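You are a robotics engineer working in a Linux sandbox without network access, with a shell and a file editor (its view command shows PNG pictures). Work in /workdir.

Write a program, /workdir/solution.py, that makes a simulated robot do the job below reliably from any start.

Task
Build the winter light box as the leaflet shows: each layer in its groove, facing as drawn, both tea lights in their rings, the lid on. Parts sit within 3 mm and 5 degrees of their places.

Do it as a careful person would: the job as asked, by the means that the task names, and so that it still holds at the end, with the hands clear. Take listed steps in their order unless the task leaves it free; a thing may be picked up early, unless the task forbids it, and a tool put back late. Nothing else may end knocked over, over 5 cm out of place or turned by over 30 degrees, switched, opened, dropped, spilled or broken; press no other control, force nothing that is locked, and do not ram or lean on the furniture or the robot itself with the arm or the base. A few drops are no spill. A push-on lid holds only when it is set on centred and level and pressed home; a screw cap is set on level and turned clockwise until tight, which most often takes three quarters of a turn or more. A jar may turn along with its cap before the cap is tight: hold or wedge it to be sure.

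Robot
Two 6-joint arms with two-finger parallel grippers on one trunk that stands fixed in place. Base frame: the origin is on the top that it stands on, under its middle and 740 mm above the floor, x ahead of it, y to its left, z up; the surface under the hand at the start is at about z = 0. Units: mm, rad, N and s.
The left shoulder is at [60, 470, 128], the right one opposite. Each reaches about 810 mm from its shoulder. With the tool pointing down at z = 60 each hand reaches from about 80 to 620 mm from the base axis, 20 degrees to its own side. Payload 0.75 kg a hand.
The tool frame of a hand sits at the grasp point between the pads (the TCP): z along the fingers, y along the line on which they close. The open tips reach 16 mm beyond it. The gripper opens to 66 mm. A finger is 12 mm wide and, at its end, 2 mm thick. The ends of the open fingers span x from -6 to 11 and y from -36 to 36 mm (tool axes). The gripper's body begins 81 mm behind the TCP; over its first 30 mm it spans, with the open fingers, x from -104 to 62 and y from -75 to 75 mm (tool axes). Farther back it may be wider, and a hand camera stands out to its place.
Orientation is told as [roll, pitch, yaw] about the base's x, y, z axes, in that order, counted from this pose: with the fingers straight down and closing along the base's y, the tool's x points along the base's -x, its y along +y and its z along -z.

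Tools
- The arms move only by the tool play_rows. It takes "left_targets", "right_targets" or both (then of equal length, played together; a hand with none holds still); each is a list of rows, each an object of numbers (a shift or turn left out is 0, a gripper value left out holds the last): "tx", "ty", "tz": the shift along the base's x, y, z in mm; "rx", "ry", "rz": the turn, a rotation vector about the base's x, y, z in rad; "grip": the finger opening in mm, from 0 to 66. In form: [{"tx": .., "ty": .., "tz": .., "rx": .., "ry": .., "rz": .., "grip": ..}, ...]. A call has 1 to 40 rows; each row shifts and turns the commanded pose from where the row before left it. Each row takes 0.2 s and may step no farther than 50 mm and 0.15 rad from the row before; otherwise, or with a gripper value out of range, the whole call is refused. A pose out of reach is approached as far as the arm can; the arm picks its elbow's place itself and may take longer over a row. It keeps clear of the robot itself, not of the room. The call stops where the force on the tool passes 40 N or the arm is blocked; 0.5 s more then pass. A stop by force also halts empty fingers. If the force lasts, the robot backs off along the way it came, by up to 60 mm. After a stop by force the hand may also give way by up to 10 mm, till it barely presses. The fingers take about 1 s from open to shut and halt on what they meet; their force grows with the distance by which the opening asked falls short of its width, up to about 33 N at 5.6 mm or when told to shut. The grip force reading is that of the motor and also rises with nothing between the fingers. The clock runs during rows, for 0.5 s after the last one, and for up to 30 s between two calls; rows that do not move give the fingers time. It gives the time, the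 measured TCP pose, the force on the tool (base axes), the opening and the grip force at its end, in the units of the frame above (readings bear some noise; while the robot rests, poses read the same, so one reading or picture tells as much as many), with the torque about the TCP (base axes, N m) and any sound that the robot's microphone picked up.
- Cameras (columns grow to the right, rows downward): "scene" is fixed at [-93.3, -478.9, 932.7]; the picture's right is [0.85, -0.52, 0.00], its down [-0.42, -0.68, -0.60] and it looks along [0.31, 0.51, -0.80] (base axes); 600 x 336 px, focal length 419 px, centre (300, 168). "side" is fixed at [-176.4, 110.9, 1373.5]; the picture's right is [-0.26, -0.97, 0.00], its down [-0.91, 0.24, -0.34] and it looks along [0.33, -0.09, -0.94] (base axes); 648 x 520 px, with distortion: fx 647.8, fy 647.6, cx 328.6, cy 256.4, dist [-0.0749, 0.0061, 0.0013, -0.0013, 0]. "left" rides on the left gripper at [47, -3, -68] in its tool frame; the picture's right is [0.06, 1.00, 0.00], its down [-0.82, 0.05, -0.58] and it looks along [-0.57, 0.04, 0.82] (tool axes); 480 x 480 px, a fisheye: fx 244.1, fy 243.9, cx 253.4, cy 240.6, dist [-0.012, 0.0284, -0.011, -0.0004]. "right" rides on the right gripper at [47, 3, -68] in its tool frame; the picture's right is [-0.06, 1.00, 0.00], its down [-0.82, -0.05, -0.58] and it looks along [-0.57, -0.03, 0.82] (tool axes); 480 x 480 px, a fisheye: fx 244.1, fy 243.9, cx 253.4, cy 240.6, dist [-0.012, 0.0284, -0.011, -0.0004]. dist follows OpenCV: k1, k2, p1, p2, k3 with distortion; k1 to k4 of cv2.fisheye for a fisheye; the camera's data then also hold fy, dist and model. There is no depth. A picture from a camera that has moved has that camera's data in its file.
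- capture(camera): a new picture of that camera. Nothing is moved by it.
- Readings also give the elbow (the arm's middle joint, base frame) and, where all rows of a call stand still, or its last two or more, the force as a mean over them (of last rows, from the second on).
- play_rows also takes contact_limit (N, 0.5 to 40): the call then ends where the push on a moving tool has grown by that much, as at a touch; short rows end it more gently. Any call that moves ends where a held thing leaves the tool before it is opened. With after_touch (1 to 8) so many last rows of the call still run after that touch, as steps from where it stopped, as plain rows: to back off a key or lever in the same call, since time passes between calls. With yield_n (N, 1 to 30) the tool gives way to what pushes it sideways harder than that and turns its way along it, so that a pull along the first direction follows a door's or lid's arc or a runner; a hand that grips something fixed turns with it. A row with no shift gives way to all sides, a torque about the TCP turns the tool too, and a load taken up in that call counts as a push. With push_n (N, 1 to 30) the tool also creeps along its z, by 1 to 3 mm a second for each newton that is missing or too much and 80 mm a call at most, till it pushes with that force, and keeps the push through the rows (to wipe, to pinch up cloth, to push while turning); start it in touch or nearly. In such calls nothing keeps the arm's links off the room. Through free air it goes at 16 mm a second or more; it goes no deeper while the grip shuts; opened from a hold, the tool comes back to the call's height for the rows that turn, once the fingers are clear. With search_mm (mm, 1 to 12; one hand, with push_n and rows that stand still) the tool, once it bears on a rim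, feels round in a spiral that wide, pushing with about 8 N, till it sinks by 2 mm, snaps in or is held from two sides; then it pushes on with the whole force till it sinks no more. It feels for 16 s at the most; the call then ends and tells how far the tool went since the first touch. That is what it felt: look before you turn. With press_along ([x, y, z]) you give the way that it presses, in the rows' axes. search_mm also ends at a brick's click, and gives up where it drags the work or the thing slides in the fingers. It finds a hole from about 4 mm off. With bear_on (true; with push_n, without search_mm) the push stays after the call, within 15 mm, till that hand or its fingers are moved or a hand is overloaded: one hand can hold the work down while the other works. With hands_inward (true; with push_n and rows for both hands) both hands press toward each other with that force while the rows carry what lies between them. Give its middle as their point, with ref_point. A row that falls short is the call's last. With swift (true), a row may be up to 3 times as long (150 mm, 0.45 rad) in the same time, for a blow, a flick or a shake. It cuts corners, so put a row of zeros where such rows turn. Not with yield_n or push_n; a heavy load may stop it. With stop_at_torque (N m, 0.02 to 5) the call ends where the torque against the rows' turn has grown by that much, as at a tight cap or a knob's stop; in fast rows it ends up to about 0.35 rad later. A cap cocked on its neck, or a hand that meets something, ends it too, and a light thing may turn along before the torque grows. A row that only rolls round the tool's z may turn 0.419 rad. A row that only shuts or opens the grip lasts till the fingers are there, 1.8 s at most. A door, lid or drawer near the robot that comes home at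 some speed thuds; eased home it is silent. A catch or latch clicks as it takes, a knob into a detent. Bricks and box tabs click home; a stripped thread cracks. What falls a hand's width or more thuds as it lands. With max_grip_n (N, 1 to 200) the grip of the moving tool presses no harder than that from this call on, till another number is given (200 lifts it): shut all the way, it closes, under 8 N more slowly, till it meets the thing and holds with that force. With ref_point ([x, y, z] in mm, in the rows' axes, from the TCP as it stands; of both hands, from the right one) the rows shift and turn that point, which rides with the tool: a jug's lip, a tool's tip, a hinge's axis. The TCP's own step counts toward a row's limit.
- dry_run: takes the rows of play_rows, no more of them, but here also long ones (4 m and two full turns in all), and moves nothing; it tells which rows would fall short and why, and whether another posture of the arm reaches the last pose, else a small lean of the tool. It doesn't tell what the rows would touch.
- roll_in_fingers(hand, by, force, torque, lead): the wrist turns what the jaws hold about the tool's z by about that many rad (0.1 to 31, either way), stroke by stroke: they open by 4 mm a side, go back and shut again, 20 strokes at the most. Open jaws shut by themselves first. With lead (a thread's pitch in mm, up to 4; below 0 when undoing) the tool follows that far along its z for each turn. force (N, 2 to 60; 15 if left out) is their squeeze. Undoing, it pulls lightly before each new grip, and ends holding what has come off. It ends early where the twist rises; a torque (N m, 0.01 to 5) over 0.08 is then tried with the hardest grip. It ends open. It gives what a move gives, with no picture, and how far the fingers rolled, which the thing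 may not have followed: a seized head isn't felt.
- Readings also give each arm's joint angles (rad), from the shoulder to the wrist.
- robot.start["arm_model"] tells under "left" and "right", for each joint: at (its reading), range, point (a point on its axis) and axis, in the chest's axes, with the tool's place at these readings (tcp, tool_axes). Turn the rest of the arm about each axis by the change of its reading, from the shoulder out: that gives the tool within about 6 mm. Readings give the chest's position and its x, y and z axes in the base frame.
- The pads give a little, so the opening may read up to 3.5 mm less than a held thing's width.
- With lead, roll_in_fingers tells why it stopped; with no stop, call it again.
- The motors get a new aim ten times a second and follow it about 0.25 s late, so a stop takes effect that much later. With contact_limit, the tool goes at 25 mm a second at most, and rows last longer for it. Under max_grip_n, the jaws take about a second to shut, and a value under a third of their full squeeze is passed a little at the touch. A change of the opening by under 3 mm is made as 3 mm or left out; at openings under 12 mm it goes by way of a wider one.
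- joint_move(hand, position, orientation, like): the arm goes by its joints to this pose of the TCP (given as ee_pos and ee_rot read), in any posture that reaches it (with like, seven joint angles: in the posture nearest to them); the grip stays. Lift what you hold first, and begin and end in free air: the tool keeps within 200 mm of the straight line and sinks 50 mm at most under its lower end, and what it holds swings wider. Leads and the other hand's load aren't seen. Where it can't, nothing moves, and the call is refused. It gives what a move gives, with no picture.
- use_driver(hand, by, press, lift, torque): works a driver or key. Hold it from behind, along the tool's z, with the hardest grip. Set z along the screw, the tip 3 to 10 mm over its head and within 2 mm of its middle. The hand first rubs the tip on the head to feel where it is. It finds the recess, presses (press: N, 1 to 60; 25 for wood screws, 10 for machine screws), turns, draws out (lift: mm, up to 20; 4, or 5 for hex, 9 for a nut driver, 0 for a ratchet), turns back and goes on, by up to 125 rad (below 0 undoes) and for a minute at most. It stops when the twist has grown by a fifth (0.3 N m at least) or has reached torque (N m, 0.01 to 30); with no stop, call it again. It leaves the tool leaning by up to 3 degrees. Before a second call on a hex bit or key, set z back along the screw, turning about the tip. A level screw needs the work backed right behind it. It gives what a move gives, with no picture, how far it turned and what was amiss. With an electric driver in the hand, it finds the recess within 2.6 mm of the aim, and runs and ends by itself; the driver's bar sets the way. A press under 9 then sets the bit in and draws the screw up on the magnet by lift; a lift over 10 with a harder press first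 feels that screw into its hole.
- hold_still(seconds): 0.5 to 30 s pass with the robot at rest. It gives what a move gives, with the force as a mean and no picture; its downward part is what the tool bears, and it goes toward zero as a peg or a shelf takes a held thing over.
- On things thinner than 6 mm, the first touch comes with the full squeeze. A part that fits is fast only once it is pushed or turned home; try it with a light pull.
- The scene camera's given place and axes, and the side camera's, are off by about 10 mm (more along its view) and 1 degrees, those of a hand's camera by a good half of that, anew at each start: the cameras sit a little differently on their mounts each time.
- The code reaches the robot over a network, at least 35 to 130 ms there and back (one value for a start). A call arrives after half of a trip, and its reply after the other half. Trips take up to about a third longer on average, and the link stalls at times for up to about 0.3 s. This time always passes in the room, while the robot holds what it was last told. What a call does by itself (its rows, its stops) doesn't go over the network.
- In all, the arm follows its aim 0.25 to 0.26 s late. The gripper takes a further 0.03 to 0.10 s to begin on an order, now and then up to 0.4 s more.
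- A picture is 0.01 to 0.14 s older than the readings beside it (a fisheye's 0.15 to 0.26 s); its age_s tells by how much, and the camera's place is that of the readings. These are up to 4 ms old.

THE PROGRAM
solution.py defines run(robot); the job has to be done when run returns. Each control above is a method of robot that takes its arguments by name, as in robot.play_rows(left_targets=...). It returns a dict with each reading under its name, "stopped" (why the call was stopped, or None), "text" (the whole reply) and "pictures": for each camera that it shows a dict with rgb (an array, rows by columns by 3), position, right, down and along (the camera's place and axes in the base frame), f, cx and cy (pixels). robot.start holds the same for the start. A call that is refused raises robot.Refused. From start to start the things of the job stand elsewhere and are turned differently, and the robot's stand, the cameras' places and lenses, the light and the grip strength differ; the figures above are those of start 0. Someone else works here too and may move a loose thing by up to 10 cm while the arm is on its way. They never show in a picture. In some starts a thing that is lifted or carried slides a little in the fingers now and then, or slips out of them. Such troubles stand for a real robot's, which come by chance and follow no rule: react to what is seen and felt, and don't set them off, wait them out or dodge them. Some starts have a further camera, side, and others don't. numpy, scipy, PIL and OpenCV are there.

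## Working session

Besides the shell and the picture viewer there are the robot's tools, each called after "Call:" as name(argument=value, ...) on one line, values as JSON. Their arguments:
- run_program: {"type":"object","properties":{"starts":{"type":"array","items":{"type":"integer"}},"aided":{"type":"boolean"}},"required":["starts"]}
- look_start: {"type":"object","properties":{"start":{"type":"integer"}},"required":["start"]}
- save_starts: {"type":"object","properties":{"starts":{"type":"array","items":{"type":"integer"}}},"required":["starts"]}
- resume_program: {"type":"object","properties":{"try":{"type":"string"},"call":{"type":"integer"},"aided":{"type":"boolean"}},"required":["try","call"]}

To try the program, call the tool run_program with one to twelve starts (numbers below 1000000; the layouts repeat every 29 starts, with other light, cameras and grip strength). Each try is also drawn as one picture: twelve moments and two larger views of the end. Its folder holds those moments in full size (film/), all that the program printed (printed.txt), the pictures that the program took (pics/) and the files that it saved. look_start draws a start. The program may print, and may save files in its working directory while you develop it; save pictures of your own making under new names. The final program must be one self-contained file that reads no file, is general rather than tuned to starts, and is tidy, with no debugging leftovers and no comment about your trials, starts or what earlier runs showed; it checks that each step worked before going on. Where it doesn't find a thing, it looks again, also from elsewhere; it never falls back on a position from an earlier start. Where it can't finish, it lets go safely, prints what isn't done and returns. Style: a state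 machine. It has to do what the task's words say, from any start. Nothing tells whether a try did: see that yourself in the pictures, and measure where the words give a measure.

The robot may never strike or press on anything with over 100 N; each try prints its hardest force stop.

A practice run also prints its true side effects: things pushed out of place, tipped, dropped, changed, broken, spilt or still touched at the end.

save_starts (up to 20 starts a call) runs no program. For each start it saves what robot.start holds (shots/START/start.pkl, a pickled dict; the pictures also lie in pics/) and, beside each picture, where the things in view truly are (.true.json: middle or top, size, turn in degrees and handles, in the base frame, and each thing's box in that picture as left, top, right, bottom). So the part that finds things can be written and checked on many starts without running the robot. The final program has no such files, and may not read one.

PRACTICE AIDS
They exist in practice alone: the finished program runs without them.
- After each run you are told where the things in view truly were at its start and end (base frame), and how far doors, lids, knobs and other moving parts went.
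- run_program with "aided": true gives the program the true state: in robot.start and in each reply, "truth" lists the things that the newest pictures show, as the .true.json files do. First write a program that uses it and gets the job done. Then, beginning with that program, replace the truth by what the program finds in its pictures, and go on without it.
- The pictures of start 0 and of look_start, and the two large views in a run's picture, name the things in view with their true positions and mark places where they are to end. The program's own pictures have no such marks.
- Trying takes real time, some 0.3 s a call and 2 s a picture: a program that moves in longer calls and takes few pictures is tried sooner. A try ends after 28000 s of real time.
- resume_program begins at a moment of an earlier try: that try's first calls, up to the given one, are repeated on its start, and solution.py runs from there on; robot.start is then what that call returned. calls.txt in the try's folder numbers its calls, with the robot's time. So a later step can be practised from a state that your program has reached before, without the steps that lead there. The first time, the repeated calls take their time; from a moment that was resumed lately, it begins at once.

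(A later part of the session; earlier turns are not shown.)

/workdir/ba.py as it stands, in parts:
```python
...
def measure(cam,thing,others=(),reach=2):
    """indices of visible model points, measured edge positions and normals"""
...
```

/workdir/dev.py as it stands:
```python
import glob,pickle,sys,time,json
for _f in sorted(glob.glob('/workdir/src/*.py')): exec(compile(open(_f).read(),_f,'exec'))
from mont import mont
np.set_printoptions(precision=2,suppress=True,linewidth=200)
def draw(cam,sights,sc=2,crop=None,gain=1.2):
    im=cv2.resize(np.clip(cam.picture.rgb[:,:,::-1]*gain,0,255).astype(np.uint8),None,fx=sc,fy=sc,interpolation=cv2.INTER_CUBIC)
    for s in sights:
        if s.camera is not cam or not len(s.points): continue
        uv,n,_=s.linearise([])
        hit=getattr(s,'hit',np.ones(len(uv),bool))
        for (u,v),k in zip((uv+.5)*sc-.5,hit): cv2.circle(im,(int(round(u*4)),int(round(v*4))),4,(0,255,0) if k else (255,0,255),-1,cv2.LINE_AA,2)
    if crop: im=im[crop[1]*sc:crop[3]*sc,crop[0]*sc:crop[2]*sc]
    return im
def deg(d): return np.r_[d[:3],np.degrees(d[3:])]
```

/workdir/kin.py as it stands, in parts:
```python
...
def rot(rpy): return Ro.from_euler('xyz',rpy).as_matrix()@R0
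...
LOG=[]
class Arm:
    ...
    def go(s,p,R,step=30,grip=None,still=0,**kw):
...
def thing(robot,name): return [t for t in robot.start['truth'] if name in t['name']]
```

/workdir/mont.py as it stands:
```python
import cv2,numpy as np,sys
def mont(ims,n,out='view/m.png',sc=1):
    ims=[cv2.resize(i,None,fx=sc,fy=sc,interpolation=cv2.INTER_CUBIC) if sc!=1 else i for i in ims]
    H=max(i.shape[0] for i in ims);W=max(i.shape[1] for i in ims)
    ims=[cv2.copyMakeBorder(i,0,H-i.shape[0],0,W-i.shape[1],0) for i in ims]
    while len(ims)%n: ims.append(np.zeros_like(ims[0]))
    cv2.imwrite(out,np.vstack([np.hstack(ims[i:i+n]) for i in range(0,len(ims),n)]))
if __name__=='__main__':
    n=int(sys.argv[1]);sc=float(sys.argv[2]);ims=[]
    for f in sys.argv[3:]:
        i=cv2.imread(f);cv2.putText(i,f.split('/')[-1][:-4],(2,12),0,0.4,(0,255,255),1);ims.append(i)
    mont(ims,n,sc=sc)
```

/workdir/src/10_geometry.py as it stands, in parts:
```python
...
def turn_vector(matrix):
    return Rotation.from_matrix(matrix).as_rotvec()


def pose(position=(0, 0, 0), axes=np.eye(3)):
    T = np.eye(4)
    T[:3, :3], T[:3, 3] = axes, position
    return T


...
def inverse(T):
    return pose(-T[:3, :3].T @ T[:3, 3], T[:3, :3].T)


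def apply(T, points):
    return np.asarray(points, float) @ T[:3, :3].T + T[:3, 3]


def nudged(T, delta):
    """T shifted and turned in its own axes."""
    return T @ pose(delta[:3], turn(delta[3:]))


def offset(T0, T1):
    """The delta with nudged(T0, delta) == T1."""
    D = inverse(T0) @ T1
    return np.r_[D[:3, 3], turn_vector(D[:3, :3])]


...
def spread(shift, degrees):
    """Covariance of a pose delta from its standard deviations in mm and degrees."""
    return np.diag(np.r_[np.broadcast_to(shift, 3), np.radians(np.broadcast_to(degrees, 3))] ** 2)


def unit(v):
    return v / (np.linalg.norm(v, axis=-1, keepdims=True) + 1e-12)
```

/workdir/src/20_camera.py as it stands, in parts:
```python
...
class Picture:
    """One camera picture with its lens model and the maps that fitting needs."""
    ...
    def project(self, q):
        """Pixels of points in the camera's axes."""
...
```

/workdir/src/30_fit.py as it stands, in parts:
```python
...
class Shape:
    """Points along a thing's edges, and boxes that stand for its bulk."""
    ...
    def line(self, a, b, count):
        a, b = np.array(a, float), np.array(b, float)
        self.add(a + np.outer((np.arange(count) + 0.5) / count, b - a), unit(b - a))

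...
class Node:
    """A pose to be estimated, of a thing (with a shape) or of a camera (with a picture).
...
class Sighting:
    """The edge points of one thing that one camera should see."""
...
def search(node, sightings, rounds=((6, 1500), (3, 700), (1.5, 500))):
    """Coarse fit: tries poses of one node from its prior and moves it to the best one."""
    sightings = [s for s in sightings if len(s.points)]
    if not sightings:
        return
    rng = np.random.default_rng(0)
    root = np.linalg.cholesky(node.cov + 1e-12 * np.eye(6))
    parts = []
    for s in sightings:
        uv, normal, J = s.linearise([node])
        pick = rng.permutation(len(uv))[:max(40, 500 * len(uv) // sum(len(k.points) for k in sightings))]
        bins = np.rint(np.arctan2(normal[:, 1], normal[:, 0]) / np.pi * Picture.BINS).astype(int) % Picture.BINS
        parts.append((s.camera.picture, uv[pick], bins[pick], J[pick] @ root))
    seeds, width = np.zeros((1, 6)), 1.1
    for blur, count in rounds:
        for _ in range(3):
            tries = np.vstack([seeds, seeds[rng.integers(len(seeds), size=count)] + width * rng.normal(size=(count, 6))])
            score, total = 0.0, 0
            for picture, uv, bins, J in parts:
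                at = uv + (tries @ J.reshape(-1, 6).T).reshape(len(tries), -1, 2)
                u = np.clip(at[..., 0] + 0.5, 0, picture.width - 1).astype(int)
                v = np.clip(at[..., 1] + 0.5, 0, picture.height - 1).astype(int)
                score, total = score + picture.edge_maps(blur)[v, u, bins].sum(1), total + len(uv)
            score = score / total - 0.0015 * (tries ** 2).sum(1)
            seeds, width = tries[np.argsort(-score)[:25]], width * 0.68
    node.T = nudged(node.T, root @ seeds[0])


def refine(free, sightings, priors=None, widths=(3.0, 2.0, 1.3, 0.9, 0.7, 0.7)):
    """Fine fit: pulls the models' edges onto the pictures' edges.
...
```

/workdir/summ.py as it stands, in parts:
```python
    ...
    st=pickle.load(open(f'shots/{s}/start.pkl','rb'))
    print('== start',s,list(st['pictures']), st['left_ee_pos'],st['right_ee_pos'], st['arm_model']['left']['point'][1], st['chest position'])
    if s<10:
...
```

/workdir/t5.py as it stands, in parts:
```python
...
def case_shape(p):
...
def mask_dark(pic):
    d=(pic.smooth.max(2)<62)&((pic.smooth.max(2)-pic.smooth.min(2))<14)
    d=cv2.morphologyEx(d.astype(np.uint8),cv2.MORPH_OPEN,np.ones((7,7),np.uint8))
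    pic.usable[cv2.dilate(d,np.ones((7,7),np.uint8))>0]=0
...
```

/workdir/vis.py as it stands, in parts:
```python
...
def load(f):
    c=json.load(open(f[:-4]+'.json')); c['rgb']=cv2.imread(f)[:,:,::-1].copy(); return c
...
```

```bash
cd /workdir; cat > t7.py <<'E'
from dev import *
import kin
from t5 import case_shape,mask_dark
P=np.array([16,13.4,-71,13,3.75,58.5,64,2,4,54,34,19.9,23.4,18.5])
L=pickle.load(open('runs/005_start0/log.pkl','rb'))
case=Node(pose((225,30,0)),shape=case_shape(P));d=None;ref=None
for k,h,p,R,o,tag in L:
    if k!='pic' or tag in('fingers','geom'):continue
    pic=Picture(o['pictures'][h]);mask_dark(pic)
    cam=Node(pic.stated,spread(7,3.),picture=pic)
    if d is None: search(cam,[Sighting(cam,case)])
    else: cam.T=nudged(cam.T,d)
    s=Sighting(cam,case);refine([cam],[s],[pic.stated]);s=Sighting(cam,case);C=refine([cam],[s],[pic.stated],(1,.7,.7))
    d=offset(pic.stated,cam.T)
    tool=pose(o[h+'_ee_pos'],kin.rot(o[h+'_ee_rot']))
    mount=inverse(tool)@pic.stated
    # error of a point 100 mm under the TCP
    E=cam.T@inverse(pic.stated);pt=tool[:3,3]-[0,30,100]
    print(tag,deg(d),'pt err',apply(E,pt)-pt,'rot',np.degrees(turn_vector(E[:3,:3])),round(s.support,2),mount[:3,3])
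E
python3 t7.py
```

```text
approach [ 2.99 -7.36 -2.14  3.04  0.98  2.11] pt err [  7.38  12.79 -11.31] rot [ 3.17 -2.14 -0.11] 0.95 [ 47.16  -2.97 -68.19]
cart0 [ 2.59 -7.27 -2.02  3.11  1.06  2.04] pt err [  7.17  12.78 -11.38] rot [ 3.23 -2.13 -0.03] 0.97 [ 47.33  -2.56 -68.26]
cart0 [ 2.8  -7.15 -1.78  3.1   0.95  2.07] pt err [  7.2   12.46 -11.34] rot [ 3.21 -2.12 -0.14] 0.97 [ 47.48  -2.98 -68.26]
cart0 [ 2.74 -7.19 -1.82  3.09  0.95  2.07] pt err [  7.13  12.49 -11.34] rot [ 3.19 -2.12 -0.14] 0.96 [ 47.43  -2.98 -68.34]
cart0 [ 2.83 -7.34 -1.92  3.08  0.95  2.1 ] pt err [  7.23  12.65 -11.41] rot [ 3.19 -2.14 -0.15] 0.96 [ 47.48  -3.03 -68.2 ]
cart0 [ 3.62 -7.6  -2.28  3.08  0.94  2.08] pt err [  7.93  13.15 -11.46] rot [ 3.19 -2.12 -0.16] 0.97 [ 46.93  -3.72 -68.24]
cart0 [ 3.02 -7.48 -1.97  2.98  0.97  2.16] pt err [  7.5   12.58 -11.33] rot [ 3.1  -2.21 -0.18] 0.96 [ 47.42  -3.02 -68.13]
cart0 [ 2.89 -7.39 -1.95  3.02  0.98  2.14] pt err [  7.35  12.62 -11.33] rot [ 3.14 -2.19 -0.17] 0.96 [ 47.28  -2.99 -68.16]
cart0 [ 2.42 -7.58 -2.08  3.05  0.96  2.12] pt err [  6.84  12.83 -11.47] rot [ 3.16 -2.17 -0.17] 0.97 [ 47.14  -2.74 -68.2 ]
cart1 [ 2.67 -7.42 -1.89  3.05  0.95  2.1 ] pt err [  7.06  12.61 -11.45] rot [ 3.16 -2.15 -0.17] 0.96 [ 47.52  -2.72 -68.54]
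cart1 [ 2.94 -7.3  -1.98  3.06  0.98  2.11] pt err [  7.38  12.72 -11.27] rot [ 3.16 -2.17 -0.17] 0.96 [ 47.37  -3.08 -68.35]
cart1 [ 2.92 -7.29 -1.99  3.06  0.97  2.1 ] pt err [  7.34  12.72 -11.26] rot [ 3.17 -2.16 -0.17] 0.95 [ 47.37  -3.08 -68.35]
cart1 [ 2.65 -7.33 -1.85  3.06  0.96  2.09] pt err [  7.06  12.57 -11.38] rot [ 3.16 -2.15 -0.16] 0.96 [ 47.44  -2.64 -68.43]
cart1 [ 2.75 -7.28 -2.18  3.05  0.93  2.14] pt err [  7.12  12.81 -11.18] rot [ 3.16 -2.17 -0.2 ] 0.96 [ 47.31  -2.87 -68.37]
cart1 [ 2.67 -7.19 -2.28  3.01  0.99  2.11] pt err [  7.14  12.79 -11.  ] rot [ 3.13 -2.17 -0.14] 0.96 [ 47.45  -2.72 -68.27]
cart1 [ 2.69 -7.29 -1.95  3.05  0.99  2.1 ] pt err [  7.14  12.63 -11.3 ] rot [ 3.17 -2.16 -0.13] 0.96 [ 47.54  -2.72 -68.32]
cart1 [ 3.04 -7.33 -1.84  3.02  1.01  2.1 ] pt err [  7.52  12.56 -11.28] rot [ 3.13 -2.17 -0.14] 0.96 [ 47.15  -3.15 -68.29]
cart2 [ 2.91 -7.33 -2.14  3.07  1.01  2.09] pt err [  7.33  12.97 -11.2 ] rot [ 3.18 -2.16 -0.16] 0.96 [ 47.04  -2.93 -68.08]
cart2 [ 2.76 -7.61 -1.9   3.06  1.03  2.08] pt err [  7.25  12.89 -11.54] rot [ 3.17 -2.17 -0.14] 0.96 [ 47.28  -2.78 -68.57]
cart2 [ 2.79 -7.39 -1.97  3.05  1.02  2.11] pt err [  7.31  12.78 -11.3 ] rot [ 3.16 -2.19 -0.15] 0.96 [ 47.26  -2.97 -68.32]
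cart2 [ 2.73 -6.53 -2.13  3.01  1.    2.11] pt err [  7.25  12.41 -10.41] rot [ 3.12 -2.17 -0.15] 0.96 [ 47.56  -3.02 -68.18]
cart2 [ 2.63 -7.31 -2.23  3.16  0.99  2.08] pt err [  7.07  13.16 -11.35] rot [ 3.27 -2.14 -0.13] 0.96 [ 47.43  -2.85 -68.11]
cart2 [ 2.71 -7.25 -1.99  3.05  0.95  2.12] pt err [  7.13  12.64 -11.2 ] rot [ 3.15 -2.17 -0.18] 0.95 [ 47.29  -2.85 -68.15]
cart2 [ 2.94 -7.37 -1.86  3.06  0.95  2.1 ] pt err [  7.32  12.64 -11.37] rot [ 3.16 -2.15 -0.19] 0.96 [ 47.47  -2.99 -68.13]
cart2 [ 2.73 -7.54 -1.86  3.07  1.01  2.11] pt err [  7.25  12.78 -11.5 ] rot [ 3.17 -2.19 -0.16] 0.96 [ 47.38  -2.87 -68.45]
joint [ 2.82 -7.47 -2.45  2.96  1.1   2.23] pt err [  7.45  13.07 -11.09] rot [ 3.08 -2.33 -0.19] 0.96 [ 47.37  -2.79 -68.18]
joint [ 3.79 -7.49 -2.44  3.04  1.2   2.13] pt err [  8.16  13.41 -11.37] rot [ 3.17 -2.26 -0.16] 0.96 [ 47.15  -3.1  -68.08]
joint [ 2.74 -7.58 -2.08  3.02  1.1   2.07] pt err [  7.08  12.93 -11.47] rot [ 3.13 -2.19 -0.15] 0.96 [ 47.05  -2.95 -68.37]
joint [ 2.91 -7.45 -1.85  3.06  0.99  2.06] pt err [  7.4   12.7  -11.41] rot [ 3.15 -2.15 -0.15] 0.97 [ 47.33  -3.   -68.31]
joint [ 2.38 -7.51 -1.92  3.14  0.81  1.95] pt err [  6.59  12.77 -11.58] rot [ 3.22 -1.99 -0.15] 0.96 [ 47.22  -2.83 -68.32]
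joint [ 2.68 -7.38 -1.93  3.07  0.86  2.  ] pt err [  7.51  12.5  -11.22] rot [ 3.14 -2.07 -0.04] 0.95 [ 47.12  -2.73 -68.41]
joint [ 3.27 -7.34 -2.16  3.04  0.95  2.11] pt err [  8.15  12.76 -11.09] rot [ 3.14 -2.18 -0.05] 0.96 [ 47.3   -2.89 -68.14]
joint [ 3.08 -7.48 -2.32  3.08  1.    2.08] pt err [  7.63  13.16 -11.31] rot [ 3.19 -2.15 -0.1 ] 0.97 [ 47.34  -2.83 -68.34]
joint [ 2.91 -7.59 -1.97  3.01  1.06  2.13] pt err [  7.31  12.85 -11.51] rot [ 3.14 -2.21 -0.17] 0.96 [ 47.41  -2.93 -68.53]
joint [ 2.74 -7.26 -2.4   2.95  1.16  2.25] pt err [  7.16  13.01 -10.93] rot [ 3.08 -2.35 -0.25] 0.96 [ 47.45  -2.75 -68.11]
joint [ 2.51 -7.52 -2.4   3.1   1.07  2.03] pt err [  6.63  13.41 -11.37] rot [ 3.22 -2.13 -0.18] 0.96 [ 47.01  -2.76 -68.14]
joint [ 2.69 -7.48 -1.81  3.07  0.98  2.06] pt err [  7.08  12.66 -11.51] rot [ 3.17 -2.14 -0.17] 0.97 [ 47.24  -2.82 -68.37]
```

```bash
cd /workdir; python3 -c "
from dev import *
L=pickle.load(open('runs/005_start0/log.pkl','rb'))
P=[o['pictures'][h]['rgb'] for k,h,p,R,o,tag in L if k=='pic' and tag=='fingers']
def g(im):
    im=(255*(im[180:,:,::-1]/255.)**.55).astype(np.uint8); im=cv2.resize(im,None,fx=2,fy=2,interpolation=cv2.INTER_CUBIC)
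    for u in range(0,480,40): cv2.putText(im,str(u),(u*2,10),0,.35,(0,255,255)); cv2.line(im,(u*2,0),(u*2,5),(0,255,255))
    for v in range(200,480,40): cv2.putText(im,str(v),(0,(v-180)*2),0,.35,(0,255,255))
    return im
mont([g(P[0]),g(P[2]),g(P[4]),g(cv2.imread('shots/2/pics/000_left.png')[:,:,::-1])],2)
"
```

```text
(no output)
```

View /workdir/view/m.png

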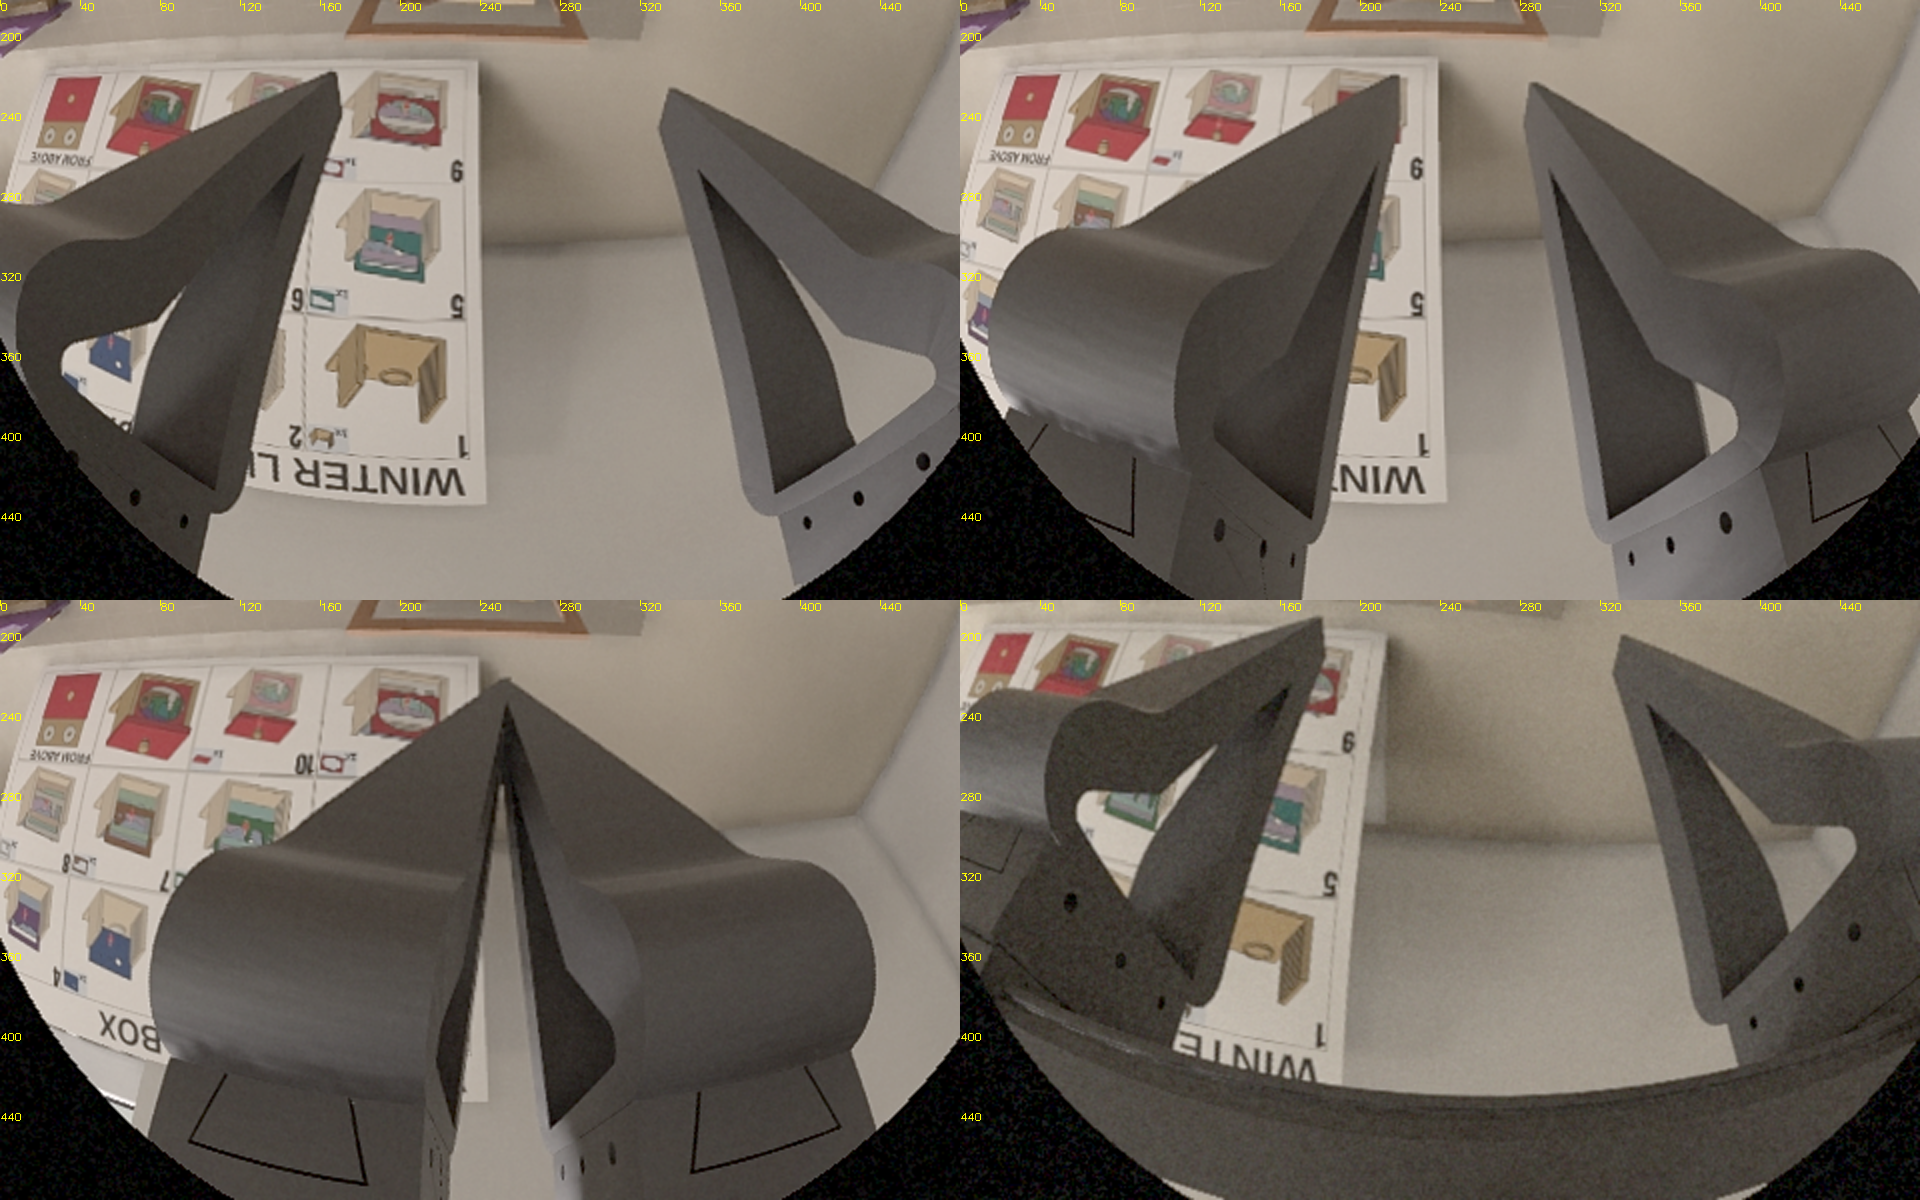

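```bash
cd /workdir; cat > t8.py <<'E'
from ba import *
import kin
def mount0(h):
    s=1 if h=='left' else -1
    al=unit(np.array([-0.574,0.0347*s,0.818]));r=np.array([0.06*s,0.998,0]);r=unit(r-al*(r@al))
    return pose((47.1,-2.85*s,-68.25),np.array([r,np.cross(al,r),al]).T)
L=pickle.load(open('runs/005_start0/log.pkl','rb'))
FP=[(o['left_opening'],Picture(o['pictures'][h])) for k,h,p,R,o,tag in L if k=='pic' and tag=='fingers']
M=mount0('left')
def tri(obs):
    def res(x): return np.concatenate([FP[0][1].project(apply(inverse(M),[x[0],sg*(x[1]+w/2),x[2]]))-uv for sg,w,uv in obs])
    r=least_squares(res,[0,0,-10.]);return r.x,abs(r.fun).max()
def c(a,b,ox=0,oy=0): return ((a-ox+.5)/2-.5,(b-oy+.5)/2-.5+180)
if __name__=='__main__':
  for name,pts in dict(tipnear=[(334,72),(671,88),(1397,76),(1533,83)],tipfar=[(341,113),(659,128),(1399,116),(1524,124)],base=[(239,497),(745,497),(1329,520),(1590,525)],bend=[(50,205),(935,228),(1125,232),(1800,246)],apex=[(303,155),(698,169),(1378,163),(1549,168)],wbase=[(215,490),(775,493),(1311,519),(1608,521)]).items():
    print(name,tri([(-1,66,c(*pts[0])),(1,66,c(*pts[1])),(-1,25,c(*pts[2],960)),(1,25,c(*pts[3],960))]))
E
python3 t8.py
```

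```text
tipnear (array([-0.21,  0.9 , 13.57]), np.float64(1.8414262478650585))
tipfar (array([-9.81,  0.49, 13.26]), np.float64(1.8908852078997995))
base (array([-30.56,   6.25, -58.67]), np.float64(3.6639928589233364))
bend (array([ 10.29,  26.04, -38.65]), np.float64(5.166163359093218))
apex (array([-5.85,  2.1 , -5.59]), np.float64(1.477269306511971))
wbase (array([-23.  ,   6.9 , -59.73]), np.float64(2.7628428413901247))
```

```bash
cd /workdir; cat > t9.py <<'E'
from ba import *
from t8 import mount0,FP
def finger_shape(p,w):
    tn,tf,ba_,be,ap,wb=np.reshape(p,(6,3))
    s=Shape()
    for k in(1,-1):
        f=lambda a:np.array([a[0],k*(a[1]+w/2),a[2]])
        s.line(f(tn+.15*(tf-tn)),f(tf+.15*(tn-tf)),6)
        s.line(f(tf+.03*(ba_-tf)),f(ba_+.05*(tf-ba_)),24)
        s.line(f(tn+.05*(be-tn)),f(be+.1*(tn-be)),20)
        s.line(f(ap+.1*(wb-ap)),f(wb+.05*(ap-wb)),10)
    return s
P0=np.array([[-.2,.9,13.6],[-9.8,.5,13.3],[-30.6,6.25,-58.7],[10.3,26,-38.6],[-5.85,2.1,-5.6],[-23,6.9,-59.7]])+[3,0,2]
P0=P0.ravel()
if __name__=='__main__':
    groups=[('left',[(w,p) for w,p in FP[:4]])]
    for s in range(1,40):
        st=pickle.load(open(f'shots/{s}/start.pkl','rb'))
        for h in('left','right'): groups.append((h,[(66,Picture(st['pictures'][h]))]))
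    p=P0.copy();D=np.zeros((len(groups),6));n=len(p)
    from scipy.sparse import lil_matrix
    for it in range(5):
        meas=[];sup=[]
        for gi,(h,pics) in enumerate(groups):
            m=Node(nudged(mount0(h),D[gi]),spread(5,.6))
            cams=[Node(np.eye(4),picture=pic,parent=m) for w,pic in pics];ths=[Node(np.eye(4),shape=finger_shape(p,w)) for w,pic in pics]
            S=[Sighting(c,t) for c,t in zip(cams,ths)]
            if it in(0,2):
                m.T=mount0(h);search(m,S,((6,800),(3,400),(1.5,300)))
            refine([m],S,[mount0(h)]);D[gi]=offset(mount0(h),m.T);sup.append(S[0].support)
            for (w,pic),t in zip(pics,ths): meas.append((gi,h,w,pic)+measure(Node(m.T,picture=pic),t,reach=3 if it<2 else 2))
        def res(x):
            sh={w:finger_shape(x[:n],w).points for w in set(m[2] for m in meas)};d=x[n:].reshape(-1,6)*[1,1,1,.01,.01,.01]
            out=[(((pic.project(apply(inverse(nudged(mount0(h),d[gi])),sh[w][idx]))-m)*nr).sum(1))*(3 if gi==0 else 1) for gi,h,w,pic,idx,m,nr,_ in meas]
            return np.concatenate(out+[(d/[5,5,5,.0105,.0105,.0105]).ravel()*.3,(x[:n]-P0)*.03])
        N=sum(len(m[4]) for m in meas);Sp=lil_matrix((N+D.size+n,n+D.size));r0=0
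        for m in meas: Sp[r0:r0+len(m[4]),:n]=1;Sp[r0:r0+len(m[4]),n+6*m[0]:n+6*m[0]+6]=1;r0+=len(m[4])
        for i in range(D.size):Sp[N+i,n+i]=1
        for i in range(n):Sp[N+D.size+i,i]=1
        r=least_squares(res,np.r_[p,(D/[1,1,1,.01,.01,.01]).ravel()],jac_sparsity=Sp,loss='soft_l1',f_scale=.4,max_nfev=25,x_scale='jac')
        p=r.x[:n];D=r.x[n:].reshape(-1,6)*[1,1,1,.01,.01,.01]
        print(np.mean(sup),np.sort(sup)[:8],np.median(abs(r.fun)),p.reshape(6,3).tolist() if it==4 else p,deg(D.mean(0)),deg(D.std(0)),deg(D[0]))
    pickle.dump((p,D),open('finger.pkl','wb'))
E
time python3 t9.py
```

```text
0.7931434599156119 [0.63 0.68 0.68 0.69 0.69 0.7  0.7  0.7 ] 0.09940430775332798 [  6.81   0.47  19.08  -2.86  -0.17  17.6  -30.36   7.61 -60.53  15.63  20.97 -25.96   0.09   1.96  -1.24 -19.58   7.48 -55.54] [-0.93  0.66  0.58 -0.01  0.11  0.01] [3.88 3.27 6.13 0.32 0.35 0.35] [-0.96 -6.67  0.77  0.85  1.1   0.41]
0.9329113924050634 [0.87 0.88 0.88 0.88 0.89 0.89 0.89 0.89] 0.09997988809449217 [  7.14   0.49  19.02  -2.52  -0.2   17.28 -32.95   8.49 -65.64  15.81  20.92 -25.7    1.04   1.8    0.51 -19.03   7.42 -54.54] [-0.94  0.45  0.28 -0.01  0.12  0.01] [3.87 3.25 6.11 0.32 0.39 0.35] [-0.99 -6.87  0.52  0.87  1.13  0.41]
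0.9148555388686265 [0.73 0.86 0.87 0.87 0.88 0.88 0.88 0.88] 0.10008880284493782 [  7.37   0.49  19.02  -2.3   -0.18  17.31 -34.83   9.08 -71.17  15.9   20.51 -24.9    1.54   1.73   1.25 -18.73   7.39 -54.39] [-1.03  0.31  0.01 -0.    0.14 -0.  ] [3.81 3.26 6.18 0.32 0.41 0.37] [-0.94 -7.03  0.38  0.89  1.11  0.41]
0.8920909300899519 [0.73 0.81 0.84 0.84 0.85 0.86 0.86 0.86] 0.1014021971045031 [  7.54   0.49  19.02  -2.14  -0.18  17.3  -34.67   9.07 -71.15  15.71  19.73 -23.12   1.73   1.72   1.26 -18.8    7.45 -55.1 ] [-1.03  0.17 -0.1  -0.    0.14  0.  ] [3.79 3.26 6.17 0.32 0.42 0.37] [-0.97 -7.15  0.28  0.91  1.13  0.4 ]
0.8900807257702313 [0.73 0.82 0.84 0.84 0.84 0.85 0.86 0.86] 0.10193218674630504 [[7.648103124386504, 0.5130260110284247, 19.084589864887803], [-2.0106764591041366, -0.18187760549368684, 17.32520380307228], [-34.78943635660051, 9.138330145430752, -71.85933599207375], [15.348912676500788, 18.469969276365866, -20.45036812937154], [2.0015175364808346, 1.6770288259035464, 1.6371632599336], [-18.842471273169284, 7.5043174543496125, -55.488358688925445]] [-1.03  0.06 -0.15 -0.    0.14  0.  ] [3.8  3.25 6.18 0.32 0.42 0.37] [-0.95 -7.26  0.2   0.9   1.13  0.41]
real	0m57.197s
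user	1m5.809s
sys	0m3.899s
```

```bash
cd /workdir; python3 - <<'E'
s=open('t9.py').read()
a=s.index('def finger_shape');b=s.index("if __name__")
s=s[:a]+'''def lines(p):
    return [((6.0,p[0],p[1]),(-1.0,p[2],p[3]),6),((p[4],p[5],15),(p[6],p[7],-52),24),((p[8],p[9],16),(p[10],p[11],-26),20),((p[12],p[13],-8),(p[14],p[15],-50),10)]
def finger_shape(p,w):
    s=Shape()
    for k in(1,-1):
        f=lambda a:np.array([a[0],k*(a[1]+w/2),a[2]])
        for a,b,n in lines(p): s.line(f(a),f(b),n)
    return s
P0=np.array([.3,18.6,-.1,17.5,-2.9,.06,-27.5,7.05,8.25,1.9,16.4,21,-1.5,2.65,-16.8,6.95])
'''+s[b:]
s=s.replace("p.reshape(6,3).tolist() if it==4 else p","p").replace("if it in(0,2)","if it in(0,)").replace("range(5)","range(3)")
open('t9.py','w').write(s)
E
time python3 t9.py
```

```text
0.961603375527426 [0.91 0.91 0.91 0.92 0.92 0.93 0.93 0.93] 0.09470023936193825 [ -0.04  17.63  -0.08  17.6   -2.94   0.14 -27.4    7.02   8.1    2.58  16.45  21.06  -1.51   2.68 -16.77   6.93] [-0.95 -0.03 -0.04 -0.    0.12  0.02] [3.83 3.23 6.1  0.33 0.38 0.35] [-0.87 -7.25  0.24  1.02  1.08  0.43]
0.962430415204056 [0.91 0.92 0.92 0.93 0.93 0.93 0.93 0.93] 0.09456567717961753 [  0.02  17.78  -0.08  17.62  -2.93   0.14 -27.4    7.03   8.12   2.55  16.44  21.11  -1.49   2.68 -16.77   6.93] [-0.95 -0.04 -0.05 -0.    0.12  0.02] [3.83 3.23 6.1  0.33 0.38 0.35] [-0.87 -7.27  0.24  1.01  1.08  0.43]
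0.9627459844697372 [0.9  0.91 0.92 0.92 0.93 0.93 0.93 0.93] 0.09259827295453016 [  0.02  17.79  -0.07  17.63  -2.94   0.15 -27.39   7.03   8.12   2.59  16.45  21.1   -1.49   2.68 -16.76   6.93] [-0.95 -0.05 -0.05 -0.    0.13  0.02] [3.83 3.23 6.1  0.33 0.38 0.35] [-0.88 -7.28  0.24  1.01  1.08  0.43]
real	0m31.148s
user	0m37.429s
sys	0m3.375s
```

```bash
cd /workdir; cat kin.py > solution.py; cat >> solution.py <<'E'
def run(robot):
    c=thing(robot,'grooved')[0]['centre'];c=np.array([c[0],c[1],0.])
    L=Arm(robot,'left');Rr=Arm(robot,'right')
    Rr.tag=L.tag='fingers'
    Rr.go([300,-350,260],E(0))
    for g in (66,38,20,3,66):
        Rr.go(Rr.p,Rr.R,grip=g,still=6);Rr.pic()
    Rr.tag=L.tag='body'
    L.go([300,170,250],E(0),still=2)
    Rr.go([300,-30,300],E(90,55),still=2);Rr.pic()
    L.go([300,170,250],E(-90),still=2);Rr.pic()
    L.go([300,230,250],E(-45),still=2)
    Rr.tag=L.tag='lid'
    lid=np.array(thing(robot,'lid')[0]['centre']);lid[2]=0
    for p,R in [([0,0,200],E(90,0)),([0,0,110],E(90,0)),([0,-40,80],E(90,20)),([0,-110,60],E(90,35)),([20,0,100],E(45,0)),([20,0,90],E(0,0)),([20,0,200],E(0,0)),([100,50,200],E(0,0)),([200,50,200],E(45,0)),([150,70,150],E(90,25)),([100,70,260],E(90,0))]:
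        Rr.go(lid+p,R,still=2);Rr.pic()
    Rr.go([300,-350,260],E(0))
    Rr.tag=L.tag='light'
    for p,R in [([170,249,200],E(-90,0)),([170,249,90],E(-90,0)),([170,249,65],E(-90,0)),([165,280,80],E(-90,30)),([170,249,150],E(-90,0)),([250,260,150],E(-90,25)),([353,260,140],E(-90,25)),([353,260,250],E(-90,0)),([300,230,200],E(-20,0)),([200,230,200],E(0,0))]:
        L.go(p,R,still=2);L.pic()
    pickle.dump(LOG,open('log.pkl','wb'))
E
```

```text
(no output)
```

Call:
run_program(starts=[0], aided=true)

```text
start 0: the program ran to its end; ended at 76 s after 60 calls; force stops 0; side effects: none; picture: runs/006_start0/film.png
truly, at the start (base frame, mm): red oval layer middle [328.0, -170.0, 52.0], turned -90.0 degrees; white snowman layer middle [228.0, 230.0, 52.0], turned -90.0 degrees; brown cottage layer middle [378.0, 230.0, 52.0], turned -90.0 degrees; green fir layer middle [278.0, -170.0, 52.0], turned -90.0 degrees; teal hill layer middle [278.0, 230.0, 52.0], turned -90.0 degrees; purple mountain layer middle [378.0, -170.0, 52.0], turned -90.0 degrees; blue sky layer middle [328.0, 230.0, 52.0], turned -90.0 degrees; battery tea light middle [126.0, 328.0, 25.0], turned -6.0 degrees; battery tea light middle [170.0, 249.0, 25.0], turned 59.0 degrees; red case lid middle [165.0, -243.0, 24.0], turned -92.0 degrees; grooved case middle [225.0, 30.0, 57.0], turned -90.0 degrees; beige project board middle [268.0, 30.0, 11.0], turned -90.0 degrees; light box leaflet middle [536.0, 30.0, 133.0], turned -90.0 degrees
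truly, at the end (base frame, mm): red oval layer middle [328.0, -170.0, 52.0], turned -90.0 degrees; white snowman layer middle [229.0, 230.0, 52.0], turned -90.0 degrees; brown cottage layer middle [378.0, 230.0, 52.0], turned -90.0 degrees; green fir layer middle [278.0, -170.0, 52.0], turned -90.0 degrees; teal hill layer middle [278.0, 230.0, 52.0], turned -90.0 degrees; purple mountain layer middle [378.0, -170.0, 52.0], turned -90.0 degrees; blue sky layer middle [328.0, 230.0, 52.0], turned -90.0 degrees; battery tea light middle [126.0, 328.0, 25.0], turned -6.0 degrees; battery tea light middle [170.0, 249.0, 25.0], turned 59.0 degrees; red case lid middle [165.0, -243.0, 24.0], turned -92.0 degrees; grooved case middle [225.0, 30.0, 57.0], turned -90.0 degrees; beige project board middle [268.0, 30.0, 11.0], turned -90.0 degrees; light box leaflet middle [536.0, 30.0, 133.0], turned -90.0 degrees
```

```bash
cd /workdir; cat > t10.py <<'E'
from dev import *
L=pickle.load(open('runs/006_start0/log.pkl','rb'))
P=[(tag,o['pictures'][h]['rgb'][:,:,::-1]) for k,h,p,R,o,tag in L if k=='pic']
B=[(255*(i/255.)**.7).astype(np.uint8) for t,i in P if t=='body'];Li=[i for t,i in P if t=='lid'];T=[i for t,i in P if t=='light']
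mont(B+[Li[2],Li[3],T[2],T[3]],3,sc=1.2)
E
python3 t10.py
```

```text
(no output)
```

View /workdir/view/m.png

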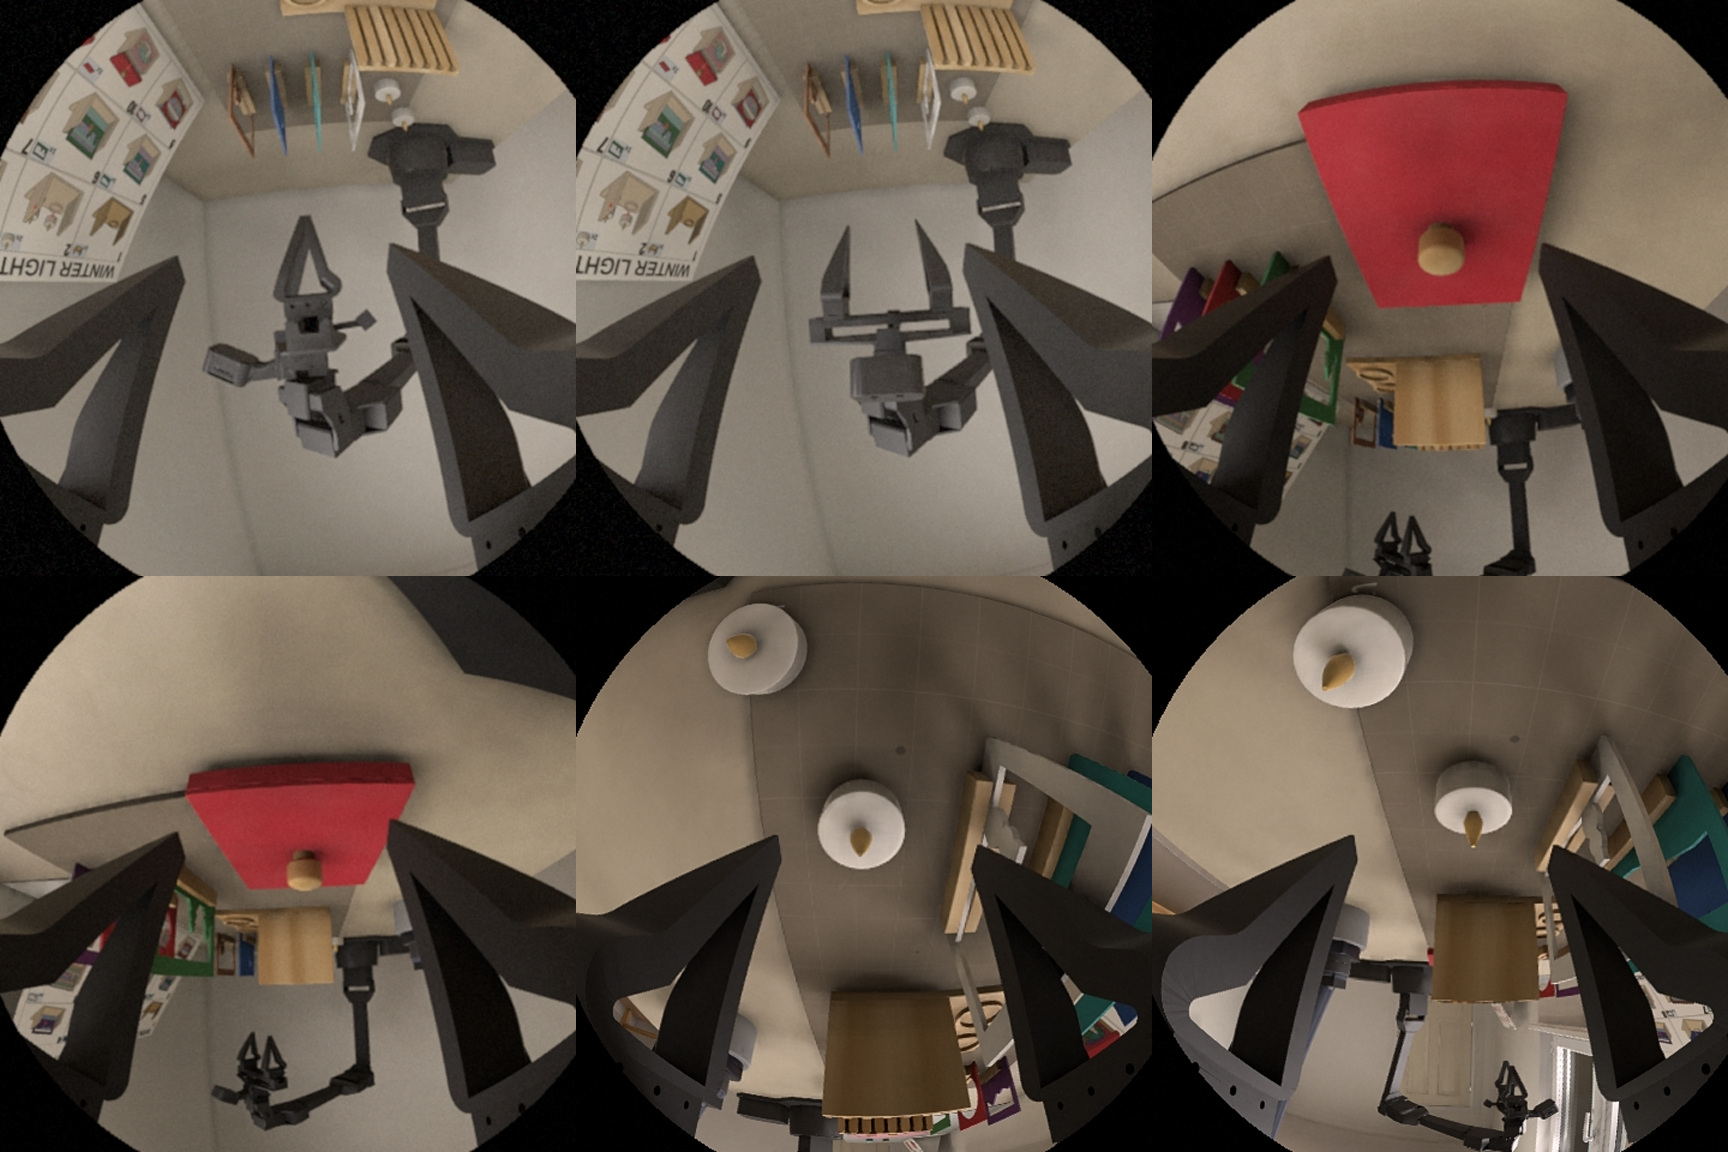

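```bash
cd /workdir; cat > t11.py <<'E'
from dev import *
import kin
L=pickle.load(open('runs/006_start0/log.pkl','rb'))
B=[(o,L[i-1][4]) for i,(k,h,p,R,o,tag) in enumerate(L) if k=='pic' and tag=='body']
ims=[]
for j,(o,mv) in enumerate(B):
    pic=Picture(o['pictures']['right']);T=pose(mv['left_ee_pos'],kin.rot(mv['left_ee_rot']))
    a,b=np.meshgrid(np.arange(-140,140,.4),np.arange(-240,50,.4))
    P=np.stack([a,0*a,b] if j==0 else [0*a,a,b],-1)
    m=pic.project(apply(inverse(pic.stated)@T,P)).astype(np.float32)
    im=cv2.remap((255*(pic.rgb[:,:,::-1]/255)**.6).astype(np.uint8),m,None,cv2.INTER_CUBIC)
    for u in range(-140,140,20): cv2.line(im,(int((u+140)/.4),0),(int((u+140)/.4),2000),(0,160,160),1);cv2.putText(im,str(u),(int((u+140)/.4),10),0,.4,(0,0,255))
    for u in range(-240,50,20): cv2.line(im,(0,int((u+240)/.4)),(2000,int((u+240)/.4)),(0,160,160),1);cv2.putText(im,str(u),(0,int((u+240)/.4)),0,.4,(0,0,255))
    ims.append(im)
mont(ims,2)
E
python3 t11.py
```

```text
(no output)
```

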